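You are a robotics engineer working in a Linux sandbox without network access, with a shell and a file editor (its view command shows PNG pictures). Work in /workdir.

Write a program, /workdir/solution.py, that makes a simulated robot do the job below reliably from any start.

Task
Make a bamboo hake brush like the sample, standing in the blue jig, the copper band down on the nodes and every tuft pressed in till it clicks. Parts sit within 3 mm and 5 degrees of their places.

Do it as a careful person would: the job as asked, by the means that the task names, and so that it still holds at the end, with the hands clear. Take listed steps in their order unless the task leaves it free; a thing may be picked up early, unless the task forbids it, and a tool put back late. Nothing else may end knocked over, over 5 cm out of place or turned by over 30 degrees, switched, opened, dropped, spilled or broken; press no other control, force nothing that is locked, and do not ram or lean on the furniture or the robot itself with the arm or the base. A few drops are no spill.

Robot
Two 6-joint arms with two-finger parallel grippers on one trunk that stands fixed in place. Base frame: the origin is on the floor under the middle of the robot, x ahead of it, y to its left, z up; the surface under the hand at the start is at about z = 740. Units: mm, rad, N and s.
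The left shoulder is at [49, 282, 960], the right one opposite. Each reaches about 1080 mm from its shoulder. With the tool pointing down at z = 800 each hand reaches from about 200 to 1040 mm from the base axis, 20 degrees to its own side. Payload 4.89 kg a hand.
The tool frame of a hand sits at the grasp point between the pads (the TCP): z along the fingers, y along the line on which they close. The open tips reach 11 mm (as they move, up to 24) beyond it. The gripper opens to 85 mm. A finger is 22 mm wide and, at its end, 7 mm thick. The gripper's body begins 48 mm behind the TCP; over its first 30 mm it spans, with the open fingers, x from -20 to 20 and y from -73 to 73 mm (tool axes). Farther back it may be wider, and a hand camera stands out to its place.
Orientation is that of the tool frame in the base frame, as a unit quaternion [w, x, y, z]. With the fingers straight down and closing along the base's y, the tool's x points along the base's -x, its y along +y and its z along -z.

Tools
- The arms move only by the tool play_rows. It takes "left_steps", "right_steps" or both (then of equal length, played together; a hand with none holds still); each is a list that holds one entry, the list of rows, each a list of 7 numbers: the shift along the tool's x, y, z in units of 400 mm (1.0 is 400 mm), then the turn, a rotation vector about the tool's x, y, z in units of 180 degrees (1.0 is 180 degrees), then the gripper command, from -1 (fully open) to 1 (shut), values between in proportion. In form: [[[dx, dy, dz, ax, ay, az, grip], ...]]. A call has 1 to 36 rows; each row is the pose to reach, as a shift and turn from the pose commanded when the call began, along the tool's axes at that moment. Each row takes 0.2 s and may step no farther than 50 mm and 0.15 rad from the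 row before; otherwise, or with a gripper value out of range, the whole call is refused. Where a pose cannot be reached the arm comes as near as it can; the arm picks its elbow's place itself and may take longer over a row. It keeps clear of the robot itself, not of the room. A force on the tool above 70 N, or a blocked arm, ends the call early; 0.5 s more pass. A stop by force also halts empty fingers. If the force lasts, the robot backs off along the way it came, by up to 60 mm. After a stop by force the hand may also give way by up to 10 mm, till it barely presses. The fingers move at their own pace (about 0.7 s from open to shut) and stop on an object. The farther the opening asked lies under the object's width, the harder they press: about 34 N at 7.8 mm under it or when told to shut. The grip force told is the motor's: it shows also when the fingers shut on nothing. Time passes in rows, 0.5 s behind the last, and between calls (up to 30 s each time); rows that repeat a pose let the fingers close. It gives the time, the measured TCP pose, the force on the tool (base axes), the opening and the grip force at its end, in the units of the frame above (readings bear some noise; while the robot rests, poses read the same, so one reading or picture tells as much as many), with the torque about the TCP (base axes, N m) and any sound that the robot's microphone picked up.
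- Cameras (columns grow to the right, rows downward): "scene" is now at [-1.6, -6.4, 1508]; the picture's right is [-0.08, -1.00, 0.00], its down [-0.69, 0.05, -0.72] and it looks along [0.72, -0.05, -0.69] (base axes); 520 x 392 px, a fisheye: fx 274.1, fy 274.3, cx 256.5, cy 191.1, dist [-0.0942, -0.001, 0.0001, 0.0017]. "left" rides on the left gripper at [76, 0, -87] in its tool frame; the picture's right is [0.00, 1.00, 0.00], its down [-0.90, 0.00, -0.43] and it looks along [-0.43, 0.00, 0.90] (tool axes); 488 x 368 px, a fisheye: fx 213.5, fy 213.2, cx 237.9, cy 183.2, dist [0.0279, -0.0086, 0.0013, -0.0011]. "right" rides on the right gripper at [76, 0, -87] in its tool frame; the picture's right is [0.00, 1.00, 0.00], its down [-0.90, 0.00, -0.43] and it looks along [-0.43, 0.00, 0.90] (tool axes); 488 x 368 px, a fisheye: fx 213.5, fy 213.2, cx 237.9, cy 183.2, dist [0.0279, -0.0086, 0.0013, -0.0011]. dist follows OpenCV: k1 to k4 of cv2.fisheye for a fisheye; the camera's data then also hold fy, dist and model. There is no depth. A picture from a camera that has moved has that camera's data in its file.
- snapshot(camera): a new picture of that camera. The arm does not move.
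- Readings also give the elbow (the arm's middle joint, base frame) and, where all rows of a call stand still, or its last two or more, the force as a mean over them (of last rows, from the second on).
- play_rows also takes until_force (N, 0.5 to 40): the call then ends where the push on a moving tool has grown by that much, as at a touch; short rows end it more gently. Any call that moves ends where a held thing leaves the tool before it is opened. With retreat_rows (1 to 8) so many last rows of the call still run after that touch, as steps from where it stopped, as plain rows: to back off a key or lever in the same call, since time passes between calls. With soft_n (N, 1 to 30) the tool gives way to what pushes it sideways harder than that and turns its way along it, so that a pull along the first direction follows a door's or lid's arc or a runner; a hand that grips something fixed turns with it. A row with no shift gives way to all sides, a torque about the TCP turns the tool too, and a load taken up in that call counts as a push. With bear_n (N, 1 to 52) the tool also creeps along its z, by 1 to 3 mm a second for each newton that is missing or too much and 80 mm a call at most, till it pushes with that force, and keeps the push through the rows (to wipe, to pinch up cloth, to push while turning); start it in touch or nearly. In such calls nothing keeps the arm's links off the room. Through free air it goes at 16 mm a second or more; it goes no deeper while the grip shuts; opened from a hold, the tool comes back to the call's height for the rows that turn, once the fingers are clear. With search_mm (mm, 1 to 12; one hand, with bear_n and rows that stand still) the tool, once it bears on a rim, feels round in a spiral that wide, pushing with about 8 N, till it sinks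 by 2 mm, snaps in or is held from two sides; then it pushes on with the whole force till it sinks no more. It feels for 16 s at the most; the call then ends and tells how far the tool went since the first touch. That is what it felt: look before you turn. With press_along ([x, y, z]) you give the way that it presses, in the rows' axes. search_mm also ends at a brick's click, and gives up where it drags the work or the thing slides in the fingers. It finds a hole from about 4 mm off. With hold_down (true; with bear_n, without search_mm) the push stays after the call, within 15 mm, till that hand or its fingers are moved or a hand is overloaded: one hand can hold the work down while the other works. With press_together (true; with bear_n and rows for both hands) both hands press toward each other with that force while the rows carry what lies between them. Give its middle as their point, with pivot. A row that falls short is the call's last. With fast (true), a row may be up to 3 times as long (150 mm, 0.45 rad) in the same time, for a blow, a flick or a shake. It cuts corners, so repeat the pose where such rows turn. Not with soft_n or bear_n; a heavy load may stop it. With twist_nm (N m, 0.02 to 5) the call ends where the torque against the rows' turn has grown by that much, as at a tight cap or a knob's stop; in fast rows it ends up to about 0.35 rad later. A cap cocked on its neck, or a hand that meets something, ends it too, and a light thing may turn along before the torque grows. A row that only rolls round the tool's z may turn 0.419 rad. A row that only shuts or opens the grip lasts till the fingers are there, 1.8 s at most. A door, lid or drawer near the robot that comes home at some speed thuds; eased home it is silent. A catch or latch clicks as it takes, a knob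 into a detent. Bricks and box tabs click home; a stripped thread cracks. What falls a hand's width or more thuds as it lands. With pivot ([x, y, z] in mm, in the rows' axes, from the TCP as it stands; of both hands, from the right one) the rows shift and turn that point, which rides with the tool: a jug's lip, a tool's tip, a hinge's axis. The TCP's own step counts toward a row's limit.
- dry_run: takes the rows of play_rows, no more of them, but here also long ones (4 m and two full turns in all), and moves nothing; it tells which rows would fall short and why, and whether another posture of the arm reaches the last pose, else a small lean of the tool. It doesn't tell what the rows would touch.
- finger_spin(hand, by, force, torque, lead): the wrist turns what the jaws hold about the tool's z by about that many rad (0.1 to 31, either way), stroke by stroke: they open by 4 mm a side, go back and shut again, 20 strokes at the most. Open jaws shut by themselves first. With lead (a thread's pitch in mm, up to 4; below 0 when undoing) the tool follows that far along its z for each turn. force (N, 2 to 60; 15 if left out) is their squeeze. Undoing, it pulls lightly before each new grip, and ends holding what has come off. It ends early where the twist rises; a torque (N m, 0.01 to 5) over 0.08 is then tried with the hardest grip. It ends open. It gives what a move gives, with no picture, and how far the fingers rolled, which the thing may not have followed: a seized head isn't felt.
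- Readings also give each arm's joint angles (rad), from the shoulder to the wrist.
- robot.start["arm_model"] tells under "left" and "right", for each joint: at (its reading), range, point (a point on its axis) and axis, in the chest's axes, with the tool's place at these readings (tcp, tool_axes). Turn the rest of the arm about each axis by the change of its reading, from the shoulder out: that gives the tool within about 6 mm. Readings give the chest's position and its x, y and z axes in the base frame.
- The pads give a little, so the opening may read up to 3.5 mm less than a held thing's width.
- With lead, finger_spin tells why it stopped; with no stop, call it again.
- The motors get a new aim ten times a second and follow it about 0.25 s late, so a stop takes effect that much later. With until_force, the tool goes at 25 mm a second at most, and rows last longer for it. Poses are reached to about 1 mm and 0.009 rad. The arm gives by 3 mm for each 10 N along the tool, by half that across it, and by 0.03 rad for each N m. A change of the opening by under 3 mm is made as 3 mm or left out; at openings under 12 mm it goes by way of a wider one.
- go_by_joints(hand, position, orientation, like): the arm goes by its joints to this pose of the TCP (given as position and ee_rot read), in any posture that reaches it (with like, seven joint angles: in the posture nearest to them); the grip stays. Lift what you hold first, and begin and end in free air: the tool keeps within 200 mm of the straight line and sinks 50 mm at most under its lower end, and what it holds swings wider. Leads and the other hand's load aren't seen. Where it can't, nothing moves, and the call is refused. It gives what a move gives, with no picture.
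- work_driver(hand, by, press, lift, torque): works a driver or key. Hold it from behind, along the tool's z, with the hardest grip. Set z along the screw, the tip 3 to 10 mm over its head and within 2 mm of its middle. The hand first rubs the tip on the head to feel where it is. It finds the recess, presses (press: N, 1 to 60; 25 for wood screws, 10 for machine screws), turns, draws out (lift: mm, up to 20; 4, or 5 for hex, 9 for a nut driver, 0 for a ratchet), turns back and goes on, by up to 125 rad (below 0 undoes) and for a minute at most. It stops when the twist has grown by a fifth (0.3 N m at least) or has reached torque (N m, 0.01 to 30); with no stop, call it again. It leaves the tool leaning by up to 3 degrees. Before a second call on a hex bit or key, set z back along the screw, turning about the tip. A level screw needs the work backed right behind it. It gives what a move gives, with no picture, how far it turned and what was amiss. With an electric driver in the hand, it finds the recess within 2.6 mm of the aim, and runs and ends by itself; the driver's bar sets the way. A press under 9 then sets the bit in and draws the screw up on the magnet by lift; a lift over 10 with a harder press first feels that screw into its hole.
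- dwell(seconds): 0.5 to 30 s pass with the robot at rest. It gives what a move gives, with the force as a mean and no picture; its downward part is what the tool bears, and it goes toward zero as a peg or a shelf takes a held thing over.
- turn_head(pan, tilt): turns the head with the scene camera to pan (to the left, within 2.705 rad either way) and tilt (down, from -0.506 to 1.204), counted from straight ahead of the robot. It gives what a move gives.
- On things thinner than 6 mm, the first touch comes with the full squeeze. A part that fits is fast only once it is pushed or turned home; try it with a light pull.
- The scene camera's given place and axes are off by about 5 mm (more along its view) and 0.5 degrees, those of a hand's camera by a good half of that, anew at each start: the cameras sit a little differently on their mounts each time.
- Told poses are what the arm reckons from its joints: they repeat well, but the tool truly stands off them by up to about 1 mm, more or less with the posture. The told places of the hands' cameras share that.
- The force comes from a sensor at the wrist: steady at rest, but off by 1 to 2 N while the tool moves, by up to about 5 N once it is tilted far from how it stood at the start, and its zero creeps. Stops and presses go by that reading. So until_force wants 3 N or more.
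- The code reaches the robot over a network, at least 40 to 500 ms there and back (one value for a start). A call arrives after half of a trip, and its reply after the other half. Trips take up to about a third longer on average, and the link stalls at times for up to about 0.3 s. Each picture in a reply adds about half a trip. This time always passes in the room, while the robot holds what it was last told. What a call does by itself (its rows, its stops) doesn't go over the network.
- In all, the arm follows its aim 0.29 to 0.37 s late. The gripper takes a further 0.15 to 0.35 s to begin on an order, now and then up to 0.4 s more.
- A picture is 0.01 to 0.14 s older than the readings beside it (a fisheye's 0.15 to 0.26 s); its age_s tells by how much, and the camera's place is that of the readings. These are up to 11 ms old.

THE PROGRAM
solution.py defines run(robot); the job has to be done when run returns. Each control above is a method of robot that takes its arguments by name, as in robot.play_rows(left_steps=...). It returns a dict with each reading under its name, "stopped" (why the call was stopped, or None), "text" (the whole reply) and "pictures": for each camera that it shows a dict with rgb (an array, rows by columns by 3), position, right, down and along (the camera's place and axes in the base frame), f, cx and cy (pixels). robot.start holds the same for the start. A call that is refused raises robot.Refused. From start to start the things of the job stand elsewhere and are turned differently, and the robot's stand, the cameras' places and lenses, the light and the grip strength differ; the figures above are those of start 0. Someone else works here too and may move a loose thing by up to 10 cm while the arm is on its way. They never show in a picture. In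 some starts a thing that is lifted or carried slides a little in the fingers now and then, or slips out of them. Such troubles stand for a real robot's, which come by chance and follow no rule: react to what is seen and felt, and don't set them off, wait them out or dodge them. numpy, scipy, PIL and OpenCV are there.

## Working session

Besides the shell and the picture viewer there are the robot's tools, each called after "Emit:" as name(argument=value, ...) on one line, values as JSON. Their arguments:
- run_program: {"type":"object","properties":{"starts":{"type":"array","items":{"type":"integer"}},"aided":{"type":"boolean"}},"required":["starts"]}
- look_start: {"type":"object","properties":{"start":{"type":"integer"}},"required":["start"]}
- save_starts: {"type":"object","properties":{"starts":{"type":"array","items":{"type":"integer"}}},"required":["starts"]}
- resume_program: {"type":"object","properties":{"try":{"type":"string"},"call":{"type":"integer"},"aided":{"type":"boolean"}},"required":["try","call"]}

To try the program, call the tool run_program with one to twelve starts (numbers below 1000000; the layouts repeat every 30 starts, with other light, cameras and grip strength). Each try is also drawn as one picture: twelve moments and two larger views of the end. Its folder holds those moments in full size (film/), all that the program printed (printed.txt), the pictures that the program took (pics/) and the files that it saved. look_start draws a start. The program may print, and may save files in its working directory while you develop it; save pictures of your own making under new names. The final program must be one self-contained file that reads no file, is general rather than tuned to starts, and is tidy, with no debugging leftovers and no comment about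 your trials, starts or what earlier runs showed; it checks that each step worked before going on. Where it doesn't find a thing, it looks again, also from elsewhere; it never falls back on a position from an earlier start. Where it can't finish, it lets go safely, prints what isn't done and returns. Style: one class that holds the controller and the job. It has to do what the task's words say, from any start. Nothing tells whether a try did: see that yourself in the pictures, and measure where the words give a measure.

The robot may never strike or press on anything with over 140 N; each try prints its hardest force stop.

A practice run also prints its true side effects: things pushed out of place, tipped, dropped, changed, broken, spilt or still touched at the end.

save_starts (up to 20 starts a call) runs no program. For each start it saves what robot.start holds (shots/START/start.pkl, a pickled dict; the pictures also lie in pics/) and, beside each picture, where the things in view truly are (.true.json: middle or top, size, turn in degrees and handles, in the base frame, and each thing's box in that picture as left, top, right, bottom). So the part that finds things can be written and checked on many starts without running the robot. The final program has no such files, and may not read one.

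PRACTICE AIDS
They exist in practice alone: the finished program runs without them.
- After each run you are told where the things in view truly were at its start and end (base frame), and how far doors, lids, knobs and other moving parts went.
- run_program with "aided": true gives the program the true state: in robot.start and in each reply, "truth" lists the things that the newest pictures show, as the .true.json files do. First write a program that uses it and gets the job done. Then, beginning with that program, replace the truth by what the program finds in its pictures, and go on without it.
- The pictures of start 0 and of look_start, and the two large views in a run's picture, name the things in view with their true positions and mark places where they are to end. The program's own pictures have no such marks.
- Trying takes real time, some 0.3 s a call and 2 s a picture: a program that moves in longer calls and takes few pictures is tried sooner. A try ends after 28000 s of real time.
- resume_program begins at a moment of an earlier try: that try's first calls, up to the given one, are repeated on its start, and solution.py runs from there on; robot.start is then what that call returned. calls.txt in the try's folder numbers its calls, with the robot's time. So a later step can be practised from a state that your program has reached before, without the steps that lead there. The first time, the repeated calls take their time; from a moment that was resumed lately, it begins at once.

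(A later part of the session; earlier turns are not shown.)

```bash
cd /workdir; ls; ls runs | tail -15; cat mk.sh; wc -l src/*.py; for s in 24 5 9 15; do echo "=== $s"; grep -E "test drop|SLID|Trouble" -B3 runs/018_start$s/log.txt | cut -c1-220 | head -70; done
```

```text
__pycache__
dev
mk.sh
pics
rel.py
runs
shots
solution.py
src
start0
summ.py
v
017_start3
017_start4
017_start5
017_start6
017_start9
018_start15
018_start21
018_start22
018_start23
018_start24
018_start25
018_start27
018_start28
018_start5
018_start9
#!/bin/sh
cd /workdir
if [ "$1" = final ]; then cat src/*.py > solution.py; else cat src/*.py dev/wrap.py > solution.py; fi
python3 -m py_compile solution.py && wc -l solution.py
  219 src/a_head.py
  129 src/b_model.py
  157 src/c_motion.py
  395 src/d_vision.py
  145 src/e_plan.py
  426 src/f_job.py
 1471 total
=== 24
 117.3 #52   measure [18] moved [-0.51  0.54  0.  ] [-39.51 148.04  64.  ] z[0. 0. 1.] y90.0  | est-true [0.8 0.2 0. ] yaw -90.0 tilt 0
 119.0 #54   measure [18, 19] moved [ 0.16 -0.01  0.  ] [-39.35 148.03  64.  ] z[0. 0. 1.] y90.0  | est-true [0.9 0.2 0. ] yaw -90.0 tilt 0
 123.6 #56   picked True w 12.7 26.6  | est-true [0.3 0.3 0.1] yaw -90.0 tilt 0
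 123.6 #56   test drop pipe row 9 of 11 [  0.  -19.2 129. ]
 127.3 #59     !!SLID pipe [  -5.71 -108.27  116.02] tilt 89 w 0.0 21.4 
Trouble: the part slipped out of the fingers.
--
 260.5 #123   measure [37] moved [-0.82  0.77  0.  ] [-101.43  -68.55   60.  ] z[ 0. -0.  1.] y90.0  | est-true [-1.2  1.2  0. ] yaw -43.0 tilt 0
 262.3 #125   measure [37, 38] moved [-0.03 -0.17  0.  ] [-101.46  -68.72   60.  ] z[ 0. -0.  1.] y90.0  | est-true [-1.2  1.   0. ] yaw -43.0 tilt 0
 267.0 #127   picked True w 12.3 26.8  | est-true [0.1 0.9 0.1] yaw -43.0 tilt 0
 267.0 #127   test drop pipe row 13 of 16 [ -0.    47.2  189.33]
 267.0 #128     ['heard: thud']
 271.6 #130     !!SLID pipe [-30.7    0.61  79.4 ] tilt 0 w 0.0 21.6 
Trouble: the part slipped out of the fingers.
--
 368.3 #175   measure [53] moved [0. 0. 0.] [ -42.53 -110.77   24.5 ] z[0. 0. 1.] y90.0  | est-true [-0.4  1.9  0.5] yaw -37.0 tilt 0
 370.6 #177   measure [53, 54] moved [ 0.24 -1.06  0.  ] [ -42.29 -111.83   24.5 ] z[0. 0. 1.] y90.0  | est-true [-0.1  0.9  0.5] yaw -37.0 tilt 0
 375.2 #179   picked True w 13.1 26.6  | est-true [ 0.   0.9 -0.5] yaw -37.0 tilt 0
 375.2 #179   test drop tuft row 6 of 14 [ -42.22 -111.94  152.52]
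 378.3 #182     !!SLID tuft [  0.29  -0.8  162.7 ] tilt 0 w 0.0 21.2 
Trouble: the part slipped out of the fingers.
--
 400.8 #194   held 59  shift [-0.06  0.07 -0.03] turn [ 0.   -0.13  0.  ] w 14.1  | est-true [-0.8  0.5  0.1] yaw -73.0 tilt 0
 400.8 #194   remeasure 59 pipe share 0.52 top [  0.11  32.64 138.  ] moved [ 0.6   0.49 -0.  ]  | est-true [-0.8  2.   0. ] yaw -27.0 tilt 0
 405.5 #195     touch 4 True tool [-0.05 -0.26  1.33] F [0.4 0.  0.9]  | est-true [-0.7  0.9 -0.2] yaw -73.0 tilt 0
 405.5 #196     !!SLID tuft [-0.25  0.24 -4.3 ] tilt 1 w 14.1 26.5 touch
--
 414.9 #200   measure [60] moved [ 1.  -0.4  0. ] [ -39.  -244.4   31.5] z[0. 0. 1.] y90.0  | est-true [0.  1.3 0.5] yaw -90.0 tilt 0
 416.6 #202   measure [60, 61] moved [ 0.03 -0.03  0.  ] [ -38.97 -244.43   31.5 ] z[0. 0. 1.] y90.0  | est-true [0.  1.3 0.5] yaw -90.0 tilt 0
 421.1 #204   picked True w 13.7 26.7  | est-true [ 0.3  1.3 -0.4] yaw -90.0 tilt 1
 421.1 #204   test drop tuft row 12 of 16 [-12.94 -73.78 217.5 ]
 421.1 #205     ['heard: thud']
 427.2 #207     !!SLID tuft [ -1.54 138.46 210.62] tilt 88 w 0.0 20.7 
Trouble: the part slipped out of the fingers.
--
 475.6 #231   held 69  shift [-0.03  0.17 -0.01] turn [-0.   -0.05 -0.  ] w 13.1  | est-true [-0.1  0.6  0.6] yaw 98.0 tilt 0
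 475.6 #231   remeasure 69 pipe share 0.63 top [ -0.1   -0.38 138.  ] moved [ 0.48  0.42 -0.  ]  | est-true [-0.8  1.   0. ] yaw -90.0 tilt 0
 480.4 #232     touch 4 True tool [ 0.23 -0.09  1.31] F [ 0.1 -0.5  1.5]  | est-true [-0.7  1.1 -0.2] yaw 98.0 tilt 0
 480.4 #233     !!SLID tuft [-0.48 -0.03 -3.6 ] tilt 0 w 14.1 27.3 touch
--
 587.1 #282   measure [82] moved [-0.21  1.07 -0.  ] [ 139.61 -138.76    6.8 ] z[ 0.72 -0.7   0.  ] y135.8  | est-true [-0.2  1.7 -0.2] yaw 47.0 tilt 88
 591.4 #284   measure [82, 83] moved [-0.06 -0.01  0.  ] [ 139.55 -138.78    6.8 ] z[ 0.71 -0.7   0.  ] y135.4  | est-true [-0.3  1.7 -0.2] yaw 47.0 tilt 88
 596.1 #286   picked True w 14.4 27.1  | est-true [-0.1  1.9 -1.2] yaw 49.0 tilt 88
 596.1 #287     !!SLID tuft [-2.04 -2.24 -0.39] tilt 33 w 14.4 27.1 
 602.8 #288     !!SLID tuft [-0.47  1.68 -0.22] tilt 2 w 14.4 26.9 
--
 611.2 #290     touch 3 True tool [ 125.54 -120.09   39.6 ] F [ 3.6 -0.3 -0.2]  | est-true [ 0.6  2.3 -0.4] yaw -166.0 tilt 2
 613.7 #292   let go [ 140.46 -105.17   24.62] z[-0.   -0.01  1.  ] y-135.1  | est-true [ 0.6  1.3 -0.4] yaw -166.0 tilt 0 real 834
 613.7 #292 CHOOSE tuft [ 140.46 -105.17   24.5 ] z[0. 0. 1.] y-135.0 right head 90 pitch -0 open 29.5 final cpu 0.1
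Trouble: a move was refused (row 1 steps farther than a row can; nothing moved).
--
 642.2 #307   held 89  shift [-0.03  0.18  0.01] turn [-0.   -0.13  0.  ] w 14.1  | est-true [ 0.   1.4 -0.4] yaw -166.0 tilt 0
 642.2 #307   remeasure 89 pipe share 0.82 top [  0.61 -33.74 138.  ] moved [0.9  0.52 0.  ]  | est-true [-0.3  2.1  0. ] yaw -89.0 tilt 0
 646.7 #308     touch 4 True tool [0.33 0.24 1.3 ] F [0.2 0.  0.6]  | est-true [-0.6  1.2 -0.2] yaw -166.0 tilt 0
 646.7 #309     !!SLID tuft [ 0.27  0.14 -2.5 ] tilt 1 w 14.1 26.8 touch
=== 5
 161.5 #74   measure [25] moved [-0.28 -0.63  0.  ] [-40.28 243.37  64.  ] z[0. 0. 1.] y90.0  | est-true [ 0.2 -0.5  0. ] yaw -90.0 tilt 0
 163.0 #76   measure [25, 26] moved [0.1  0.27 0.  ] [-40.18 243.64  64.  ] z[0. 0. 1.] y90.0  | est-true [ 0.3 -0.2  0. ] yaw -90.0 tilt 0
 167.7 #78   picked True w 12.8 40.7  | est-true [-0.3 -0.4  0. ] yaw -90.0 tilt 0
 167.7 #78   test drop pipe row 11 of 13 [ -0.  14. 129.]
 172.0 #81     !!SLID pipe [-30.54   0.23  45.62] tilt 0 w 0.0 32.3 
Trouble: the part slipped out of the fingers.
--
 188.0 #87   measure [29] moved [-0.15 -0.35  0.  ] [-40.15 291.65  64.  ] z[0. 0. 1.] y90.0  | est-true [ 0.4 -0.2  0. ] yaw -90.0 tilt 0
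 189.8 #89   measure [29, 30] moved [-0.06 -0.03  0.  ] [-40.2  291.61  64.  ] z[0. 0. 1.] y90.0  | est-true [ 0.3 -0.2  0. ] yaw -90.0 tilt 0
 194.4 #91   picked True w 12.8 41.1  | est-true [-0.  -0.3  0.1] yaw -90.0 tilt 0
 198.0 #93   held 31 SLID shift [11.01 -0.05  6.57] turn [-0. 16. -0.] w 12.8  | est-true [-0.  10.3 -6.1] yaw -90.0 tilt 0
 198.0 #94     !!SLID pipe [-1.45  0.03 -1.59] tilt 18 w 12.8 40.9 
 201.2 #95     !!SLID pipe [ -4.18   0.4  -17.65] tilt 19 w 12.4 40.9 
Trouble: the left arm met something.
 206.6 #98   held 32 SLID shift [-14.6   -0.07  -3.69] turn [  0. -16.  -0.] w 12.4  | est-true [ -0.5  -4.5 -21. ] yaw -106.0 tilt 35
 206.6 #99     !!SLID pipe [51.87  1.63 95.65] tilt 89 w 0.0 33.4 
Trouble: the part slipped out of the fingers.
--
 223.2 #105   measure [35] moved [-0.09  0.01  0.  ] [-40.09 340.01  64.  ] z[0. 0. 1.] y90.0  | est-true [0.5 0.1 0. ] yaw -90.0 tilt 0
 224.8 #107   measure [35, 36] moved [ 0.03 -0.01  0.  ] [-40.06 340.    64.  ] z[0. 0. 1.] y90.0  | est-true [0.5 0.1 0. ] yaw -90.0 tilt 0
 229.5 #109   picked True w 12.8 40.6  | est-true [-0.2  0.2  0. ] yaw -90.0 tilt 0
 233.4 #111   held 37 SLID shift [11.03 -0.11  6.37] turn [-0. 16. -0.] w 12.8  | est-true [-0.2 10.9 -6. ] yaw -90.0 tilt 0
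 233.4 #112     !!SLID pipe [-1.29 -0.2  -2.18] tilt 18 w 12.8 40.7 
 236.6 #113     !!SLID pipe [ -5.86   0.14 -15.53] tilt 21 w 12.4 41.5 
Trouble: the left arm met something.
 241.8 #116   held 38 SLID shift [-14.06  -0.01  -1.58] turn [ -0. -16.   0.] w 12.4  | est-true [ -0.4  -3.2 -22.7] yaw -109.0 tilt 37
 244.2 #118   held 39 SLID shift [-12.25   0.01  -6.51] turn [  0. -16.  -0.] w 12.4  | est-true [ -0.5  -8.1 -16. ] yaw -107.0 tilt 21
 246.5 #120   held 40 SLID shift [-2.63 -0.08 -1.14] turn [ 0. -4.  0.] w 12.4  | est-true [  0.   -6.6 -18.1] yaw -106.0 tilt 5
--
 427.2 #211   measure [66] moved [ 0.11 -0.99  0.  ] [ 131.38 -167.02    7.5 ] z[0. 0. 1.] y119.0  | est-true [-0.3 -1.1  0.1] yaw -61.0 tilt 0
 429.9 #213   measure [66, 67] moved [-0.18  0.25  0.  ] [ 131.2  -166.77    7.5 ] z[0. 0. 1.] y119.1  | est-true [-0.4 -0.8  0.1] yaw -61.0 tilt 0
 434.1 #215   picked True w 22.9 40.1  | est-true [ 0.3 -0.5 -1. ] yaw -61.0 tilt 0
 434.1 #216     !!SLID band [  1.28   0.64 164.2 ] tilt 0 w 0.0 29.9 
 434.1 #216     ['heard: thud']
Trouble: the part slipped out of the fingers.
--
 573.3 #283   measure [86] moved [-0.66  0.17  0.  ] [ -53.18 -438.99   24.5 ] z[0. 0. 1.] y90.0  | est-true [-0.7 -0.1  0.1] yaw 35.0 tilt 0
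 575.0 #285   measure [86, 87] moved [-0.11 -0.12  0.  ] [ -53.29 -439.11   24.5 ] z[0. 0. 1.] y90.0  | est-true [-0.8 -0.2  0.1] yaw 35.0 tilt 0
 579.3 #287   picked True w 13.1 40.8  | est-true [-0.3 -0.3 -0.9] yaw 35.0 tilt 1
 579.3 #287   test drop tuft row 13 of 19 [ -23.81 -216.3   214.5 ]
 579.3 #288     ['heard: thud']
 585.5 #290     !!SLID tuft [-153.96  -17.42   60.95] tilt 0 w 0.0 32.9 
Trouble: the part slipped out of the fingers.
=== 9
 130.3 #52   measure [18] moved [-0.02  0.61  0.  ] [-39.02 148.61  64.  ] z[0. 0. 1.] y90.0  | est-true [ 0.9 -0.4  0. ] yaw -90.0 tilt 0
 132.7 #54   measure [18, 19] moved [ 0.07 -0.19  0.  ] [-38.94 148.42  64.  ] z[0. 0. 1.] y90.0  | est-true [ 0.9 -0.6  0. ] yaw -90.0 tilt 0
 138.1 #56   picked True w 12.7 37.8  | est-true [ 0.3 -0.4  0.1] yaw -90.0 tilt 0
 138.1 #56   test drop pipe row 10 of 11 [ -0.  -19.2 124. ]
 138.1 #57     ['heard: thud']
 142.7 #59     !!SLID pipe [-168.19   11.66  115.57] tilt 89 w 0.0 31.2 
Trouble: the part slipped out of the fingers.
--
 281.4 #118   measure [36, 37] moved [ 0.19 -0.14  0.  ] [  12.4  -187.94    6.5 ] z[-0.13  0.99 -0.  ] y97.5  | est-true [-0.6 -0.1 -1.5] yaw -172.0 tilt 89
 287.0 #120   picked True w 15.1 38.0  | est-true [-0.7  0.  -2.4] yaw -172.0 tilt 89
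 292.4 #122   held 38  shift [0.03 0.02 0.01] turn [-0.    0.01 -0.  ] w 15.1  | est-true [1.5 1.6 1.1] yaw 169.0 tilt 1
 292.4 #123     !!SLID pipe [-8.43 12.14 96.26] tilt 78 w 0.0 27.6 touch
Trouble: the part slipped out of the fingers.
--
 309.4 #129   measure [41] moved [ 0.4  -0.31  0.  ] [ 65.52 -82.26   6.5 ] z[0.47 0.88 0.  ] y-118.2  | est-true [-0.  -0.7 -1.5] yaw 152.0 tilt 89
 312.5 #131   measure [41, 42] moved [0.39 0.58 0.  ] [ 65.9  -81.68   6.5 ] z[0.47 0.88 0.  ] y-118.2  | est-true [ 0.4 -0.1 -1.5] yaw 152.0 tilt 89
 318.1 #133   picked True w 15.1 37.3  | est-true [ 0.4 -0.1 -1.5] yaw 152.0 tilt 89
 323.2 #135   held 43 SLID shift [6.59 0.12 8.18] turn [ -0.   -15.98   0.  ] w 15.1  | est-true [ 4.2  4.1 -8.9] yaw 149.0 tilt 1
 327.3 #137   held 44 SLID shift [2.72 0.02 6.25] turn [-0.   -4.99 -0.  ] w 15.1  | est-true [  3.2   3.8 -16.4] yaw 149.0 tilt 15
 330.5 #139   held 45 SLID shift [ 0.03 -0.01 -0.01] turn [-0.    0.02  0.  ] w 15.1  | est-true [  2.1   2.4 -17.3] yaw 149.0 tilt 20
--
 351.9 #146   measure [47] moved [ 0.09 -0.15  0.  ] [142.62 -30.85   7.5 ] z[0. 0. 1.] y94.6  | est-true [ 0.3 -0.7  0.5] yaw -85.0 tilt 0
 356.2 #148   measure [47, 48] moved [-0.69 -0.05  0.  ] [141.93 -30.91   7.5 ] z[0. 0. 1.] y94.7  | est-true [-0.4 -0.7  0.5] yaw -85.0 tilt 0
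 361.3 #150   picked True w 22.7 37.9  | est-true [-0.5 -0.7 -0.2] yaw -86.0 tilt 0
 361.3 #151     !!SLID band [ -2.45 -11.4   45.8 ] tilt 0 w 0.0 30.4 
Trouble: the part slipped out of the fingers.
--
 392.4 #161   measure [51] moved [-0.76  0.47  0.  ] [ 58.49 -36.82   6.5 ] z[0.3  0.95 0.  ] y-107.4  | est-true [ 0.2  0.8 -1.5] yaw -16.0 tilt 89
 395.5 #163   measure [51, 52] moved [0.06 0.   0.  ] [ 58.55 -36.82   6.5 ] z[0.3  0.95 0.  ] y-107.5  | est-true [ 0.2  0.8 -1.5] yaw -16.0 tilt 89
 401.1 #165   picked True w 12.7 38.1  | est-true [-0.2  1.  -1.6] yaw -16.0 tilt 89
 406.7 #167   held 53 SLID shift [ 7.44  0.16 13.97] turn [ -0.   -10.98  -0.  ] w 12.7  | est-true [ -1.   10.3 -12.3] yaw 45.0 tilt 1
 410.3 #169   held 54 SLID shift [ 0.02 -0.12 -0.01] turn [ 0.    0.01 -0.  ] w 12.7  | est-true [ -0.4   7.3 -14. ] yaw 44.0 tilt 10
--
 431.0 #176   measure [56] moved [0.14 0.67 0.  ] [104.36  15.66   6.5 ] z[ 0.04  1.   -0.  ] y88.0  | est-true [ 0.3  1.  -1.5] yaw -1.0 tilt 89
 436.2 #178   measure [56, 57] moved [-0.35  0.99  0.  ] [104.01  16.65   6.5 ] z[ 0.05  1.   -0.  ] y87.4  | est-true [-0.   2.  -1.5] yaw -1.0 tilt 89
 441.9 #180   picked True w 12.7 38.1  | est-true [ 0.   1.  -1.5] yaw -2.0 tilt 89
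 446.8 #182   held 58 SLID shift [-4.18 -0.27  2.48] turn [-0.    0.44 -0.  ] w 12.7  | est-true [-0.3  1.3 -3.1] yaw 47.0 tilt 1
--
 459.2 #187   measure [59] moved [-0.37 -0.88  0.  ] [139.37  34.3   60.  ] z[0. 0. 1.] y-90.0  | est-true [-0.6 -0.5  0. ] yaw 47.0 tilt 0
 461.5 #189   measure [59, 60] moved [-0.11 -0.11  0.  ] [139.26  34.2   60.  ] z[0. 0. 1.] y-90.0  | est-true [-0.7 -0.6  0. ] yaw 47.0 tilt 0
 467.0 #191   picked True w 12.7 37.7  | est-true [-0.3 -0.4  0. ] yaw 47.0 tilt 0
 470.2 #193   held 61 SLID shift [ 0.7  -0.11 -5.01] turn [-0.    1.01 -0.  ] w 12.4  | est-true [0.1 0.6 5.4] yaw 47.0 tilt 0
 472.9 #195   held 62 SLID shift [ 0.51 -0.07 -5.04] turn [0. 1. 0.] w 12.4  | est-true [ 0.   1.4 10.1] yaw 47.0 tilt 1
 475.6 #197   held 63 SLID shift [ 0.11 -0.14 -5.01] turn [-0.   0.5 -0. ] w 12.4  | est-true [ 0.2  1.8 15. ] yaw 47.0 tilt 2
Trouble: the pipe has slid in the fingers and needs a new grip.
 475.6 #198     !!SLID pipe [ 2.16  0.84 -5.27] tilt 1 w 12.4 37.8 
 479.5 #199   held 64 SLID shift [ 0.14 -0.05  8.02] turn [ 0.   -0.52 -0.  ] w 12.4  | est-true [-0.7 -0.6  1.8] yaw 45.0 tilt 1
--
 524.2 #218   measure [69] moved [-0.26  0.08  0.  ] [121.98  93.03   7.5 ] z[0. 0. 1.] y172.0  | est-true [ 0.2 -0.   0.5] yaw -8.0 tilt 0
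 526.6 #220   measure [69, 70] moved [0.01 0.07 0.  ] [121.99  93.11   7.5 ] z[0. 0. 1.] y172.0  | est-true [0.2 0.  0.5] yaw -8.0 tilt 0
 531.8 #222   picked True w 22.7 37.8  | est-true [ 0.1 -0.3 -0.4] yaw -8.0 tilt 0
 531.8 #223     !!SLID band [ 0.99 -0.68  3.3 ] tilt 1 w 22.7 38.5 
 537.2 #224   held 71 SLID shift [0.25 0.52 3.03] turn [ 0. -1.  0.] w 22.7  | est-true [ 0.9 -0.9 -0.1] yaw -90.0 tilt 1
Trouble: the band has slid in the fingers and needs a new grip.
 546.1 #226   held 72 SLID shift [ 0.23 -0.21  0.01] turn [0.   0.01 0.  ] w 22.7  | est-true [-0.2 -0.5  0.2] yaw 90.0 tilt 0
--
 593.7 #245   measure [77] moved [ 0.5 -0.5  0. ] [ -52.98 -111.67   24.5 ] z[0. 0. 1.] y90.0  | est-true [-0.7 -0.5  0.5] yaw 54.0 tilt 0
 596.5 #247   measure [77, 78] moved [0.63 0.06 0.  ] [ -52.35 -111.61   24.5 ] z[0. 0. 1.] y90.0  | est-true [-0.  -0.5  0.5] yaw 54.0 tilt 0
 602.2 #249   picked True w 13.2 38.4  | est-true [ 0.5 -0.5 -0.3] yaw 54.0 tilt 1
 602.2 #249   test drop tuft row 6 of 14 [ -52.05 -111.48  152.63]
 605.9 #252     !!SLID tuft [  0.23  -1.5  163.2 ] tilt 0 w 0.0 30.8 
Trouble: the part slipped out of the fingers.
--
 734.4 #308   measure [94] moved [0.09 0.68 0.  ] [ -63.76 -369.8    24.5 ] z[0. 0. 1.] y90.0  | est-true [-0.7  0.4  0.5] yaw 0.0 tilt 0
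 736.8 #310   measure [94, 95] moved [ 0.35 -0.31  0.  ] [ -63.41 -370.1    24.5 ] z[0. 0. 1.] y90.0  | est-true [-0.3  0.1  0.5] yaw 0.0 tilt 0
 742.3 #312   picked True w 13.5 38.2  | est-true [-0.6  0.1 -0.4] yaw 1.0 tilt 1
 742.3 #312   test drop tuft row 7 of 18 [ -63.59 -370.2   214.5 ]
 742.3 #313     ['heard: thud']
 746.1 #315     !!SLID tuft [ 11.93 -24.23 208.4 ] tilt 88 w 0.0 30.7 
Trouble: the part slipped out of the fingers.
=== 15
  91.9 #39   measure [14] moved [ 0.42 -0.1   0.  ] [151.64  88.66  14.  ] z[0. 0. 1.] y117.7  | est-true [-0.3  0.5 -0.7] yaw -62.0 tilt 0
  95.4 #41   measure [14, 15] moved [-0.03 -0.23  0.  ] [151.6   88.43  14.  ] z[0. 0. 1.] y117.7  | est-true [-0.3  0.3 -0.7] yaw -62.0 tilt 0
  99.9 #43   picked True w 24.0 26.3  | est-true [-0.3  0.2 -0.8] yaw -62.0 tilt 0
  99.9 #44     !!SLID bar [40.94 79.1  58.54] tilt 90 w 0.0 19.1 
Trouble: the part slipped out of the fingers.
--
 150.5 #63   measure [21] moved [-0.68 -0.4   0.  ] [99.18 69.5  46.  ] z[-1.   -0.06  0.  ] y-93.8  | est-true [ 0.1 -1.3 -0.4] yaw -179.0 tilt 90
 154.5 #65   measure [21, 22] moved [0.27 0.3  0.  ] [99.45 69.81 46.  ] z[-1.   -0.01  0.  ] y-96.7  | est-true [ 0.3 -1.  -0.4] yaw -179.0 tilt 90
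 159.0 #67   picked True w 24.0 26.4  | est-true [ 0.4 -0.2 -0.4] yaw -89.0 tilt 90
 165.6 #69   held 23 SLID shift [-2.17  0.58  4.44] turn [-0.    1.05 -0.  ] w 24.0  | est-true [ 0.1  0.9 -5.4] yaw -90.0 tilt 1
--
 176.9 #74   measure [24] moved [ 0.15 -1.59  0.  ] [100.19  33.53  14.  ] z[-0.  0.  1.] y89.8  | est-true [ 0.2 -1.2 -0.4] yaw -90.0 tilt 0
 180.2 #76   measure [24, 25] moved [ 0.15 -0.07  0.  ] [100.34  33.45  14.  ] z[-0.  0.  1.] y89.7  | est-true [ 0.3 -1.3 -0.4] yaw -90.0 tilt 0
 184.2 #78   picked True w 24.0 25.3  | est-true [ 0.4 -1.3 -0.3] yaw -90.0 tilt 1
 184.2 #79     !!SLID bar [21.91 65.87 68.98] tilt 0 w 0.0 19.4 
Trouble: the part slipped out of the fingers.
--
 238.8 #101   measure [32] moved [-0.96  0.84  0.  ] [-40.46 148.34  64.  ] z[0. 0. 1.] y90.0  | est-true [-0.2  0.8 -0.7] yaw -90.0 tilt 0
 240.7 #103   measure [32, 33] moved [-0.18 -0.39  0.  ] [-40.63 147.96  64.  ] z[0. 0. 1.] y90.0  | est-true [-0.4  0.4 -0.7] yaw -90.0 tilt 0
 245.4 #105   picked True w 12.9 26.1  | est-true [ 0.4  0.2 -0.7] yaw -90.0 tilt 0
 245.4 #105   test drop pipe row 9 of 11 [  0.  -19.2 129. ]
 249.5 #108     !!SLID pipe [ 82.18 -21.47  91.21] tilt 86 w 0.0 20.8 
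Trouble: the part slipped out of the fingers.
--
 362.4 #162   measure [49] moved [-0.91 -0.39  0.  ] [-22.63  62.55  32.5 ] z[-0.01 -1.   -0.  ] y92.8  | est-true [-0.7 -0.1 -1.2] yaw -167.0 tilt 86
 366.4 #164   measure [49, 50] moved [-0.22 -0.41  0.  ] [-22.85  62.14  32.5 ] z[-0.01 -1.   -0.  ] y92.6  | est-true [-0.9 -0.5 -1.2] yaw -167.0 tilt 86
 371.5 #166   picked True w 14.7 25.9  | est-true [-0.4 -0.6 -1.1] yaw -168.0 tilt 87
 371.5 #167     !!SLID pipe [0.9  0.15 2.54] tilt 91 w 12.9 25.0 
 374.7 #168   held 51 SLID shift [ 2.8  -0.06  5.41] turn [ 0.  6. -0.] w 12.9  | est-true [-0.6  0.2 -4.4] yaw 180.0 tilt 91
 377.7 #170   held 52 SLID shift [-0.   -0.05 -0.  ] turn [0. 0. 0.] w 12.9  | est-true [-0.1 -0.4 -4.4] yaw -173.0 tilt 85
--
 442.8 #200   measure [60] moved [-0.47  1.71  0.  ] [  68.56 -192.05    7.5 ] z[0. 0. 1.] y-177.1  | est-true [ 0.2 -0.9  0.1] yaw 3.0 tilt 0
 445.4 #202   measure [60, 61] moved [0.04 0.06 0.  ] [  68.6  -191.99    7.5 ] z[0. 0. 1.] y-177.2  | est-true [ 0.3 -0.8  0.1] yaw 3.0 tilt 0
 449.6 #204   picked True w 22.8 25.7  | est-true [ 0.2 -0.6 -0.8] yaw 3.0 tilt 0
 449.6 #205     !!SLID band [-0.49 -0.41  5.6 ] tilt 1 w 22.8 25.6 
 454.8 #206   held 62 SLID shift [-0.3   0.02  8.97] turn [-0.   -0.02 -0.  ] w 22.8  | est-true [ 0.2 -0.1 -4.2] yaw 90.0 tilt 1
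Trouble: the band has slid in the fingers and needs a new grip.
 458.8 #208   held 63 SLID shift [-0.06  0.08 -0.01] turn [0.   0.01 0.  ] w 22.8  | est-true [-0.4  0.5 -4. ] yaw 90.0 tilt 1
--
 465.4 #211 CHOOSE band [-120.06    0.27    7.5 ] z[0. 0. 1.] y-90.0 right head 90 pitch -0 open 39.0 final cpu 0.0
 468.2 #213   measure [64] moved [ 0.31 -1.38 -0.  ] [-119.75   -1.11    7.5 ] z[0. 0. 1.] y-90.7  | est-true [ 0.4 -1.5  0.1] yaw 90.0 tilt 0
 471.9 #215   measure [64, 65] moved [0. 0. 0.] [-119.75   -1.11    7.5 ] z[0. 0. 1.] y-90.7  | est-true [ 0.4 -1.5  0.1] yaw 90.0 tilt 0
Trouble: the band is not where it was.
--
 563.0 #256   held 78  shift [-0.01  0.29  0.01] turn [ 0.   -0.11  0.  ] w 14.1  | est-true [-0.2 -0.8 -0.9] yaw -108.0 tilt 1
 563.0 #256   remeasure 78 pipe share 0.58 top [ -0.32  17.24 138.  ] moved [ 0.16  0.31 -0.  ]  | est-true [-0.4 -0.9 -0.4] yaw -90.0 tilt 0
 567.9 #257     touch 4 True tool [-0.34  0.32  0.59] F [0.1 0.5 0.8]  | est-true [-0.7 -0.5 -1.3] yaw -108.0 tilt 0
 567.9 #258     !!SLID tuft [-0.74  0.41 -2.7 ] tilt 0 w 14.1 25.5 touch
--
 578.3 #262   measure [79] moved [-0.17  0.54  0.  ] [ -41.17 -339.46   31.5 ] z[0. 0. 1.] y90.0  | est-true [-0.1 -0.6  0.1] yaw -90.0 tilt 0
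 580.1 #264   measure [79, 80] moved [-0.12 -0.36  0.  ] [ -41.29 -339.82   31.5 ] z[0. 0. 1.] y90.0  | est-true [-0.2 -1.   0.1] yaw -90.0 tilt 0
 584.7 #266   picked True w 14.1 25.7  | est-true [ 0.6 -1.  -0.8] yaw -90.0 tilt 1
 584.7 #266   test drop tuft row 8 of 18 [ -40.83 -339.65  201.9 ]
 584.7 #267     ['heard: thud']
 588.4 #269     !!SLID tuft [ 55.04  33.64 183.78] tilt 121 w 0.0 21.0 
Trouble: the part slipped out of the fingers.
--
 612.0 #281   held 85  shift [0.03 0.1  0.01] turn [0.   0.06 0.  ] w 14.1  | est-true [-0.1 -0.5  0.1] yaw -45.0 tilt 0
 612.0 #281   remeasure 85 pipe share 0.63 top [ -0.55   0.64 138.  ] moved [-0.35  0.38 -0.  ]  | est-true [-0.3 -0.7 -0.4] yaw -90.0 tilt 0
 616.8 #282     touch 4 True tool [-0.61  0.5   1.49] F [0.5 0.1 1. ]  | est-true [-0.  -0.9 -0.4] yaw -45.0 tilt 0
 616.8 #283     !!SLID tuft [ 0.53 -0.2  -2.6 ] tilt 0 w 14.1 25.2 touch
--
 638.4 #293   held 88  shift [-0.07  0.16 -0.03] turn [ 0.   -0.12 -0.  ] w 14.1  | est-true [-0.4 -0.9 -0.6] yaw 131.0 tilt 1
 638.4 #293   remeasure 88 pipe share 0.59 top [ -0.56 -15.62 138.  ] moved [-0.08  0.56 -0.  ]  | est-true [-0.4 -1.  -0.4] yaw -71.0 tilt 0
 643.3 #294     touch 4 True tool [-0.41  0.59  1.03] F [ 0.2 -0.   1.1]  | est-true [ 0.2 -1.  -0.9] yaw 131.0 tilt 1
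 643.3 #295     !!SLID tuft [ 0.4  -0.5  -1.99] tilt 1 w 14.1 25.7 touch
--
 713.9 #327   held 97  shift [-0.05  0.06 -0.01] turn [-0.   -0.12 -0.  ] w 14.1  | est-true [ 0.4 -1.6 -0.3] yaw 135.0 tilt 1
 713.9 #327   remeasure 97 pipe share 0.84 top [ -0.42 -32.31 138.  ] moved [ 0.05  0.17 -0.  ]  | est-true [-0.2 -0.7 -0.4] yaw -71.0 tilt 0
 718.5 #328     touch 4 True tool [-0.62  0.64  1.11] F [ 0.3 -0.4  0.9]  | est-true [ 0.1 -0.8 -0.8] yaw 135.0 tilt 1
```

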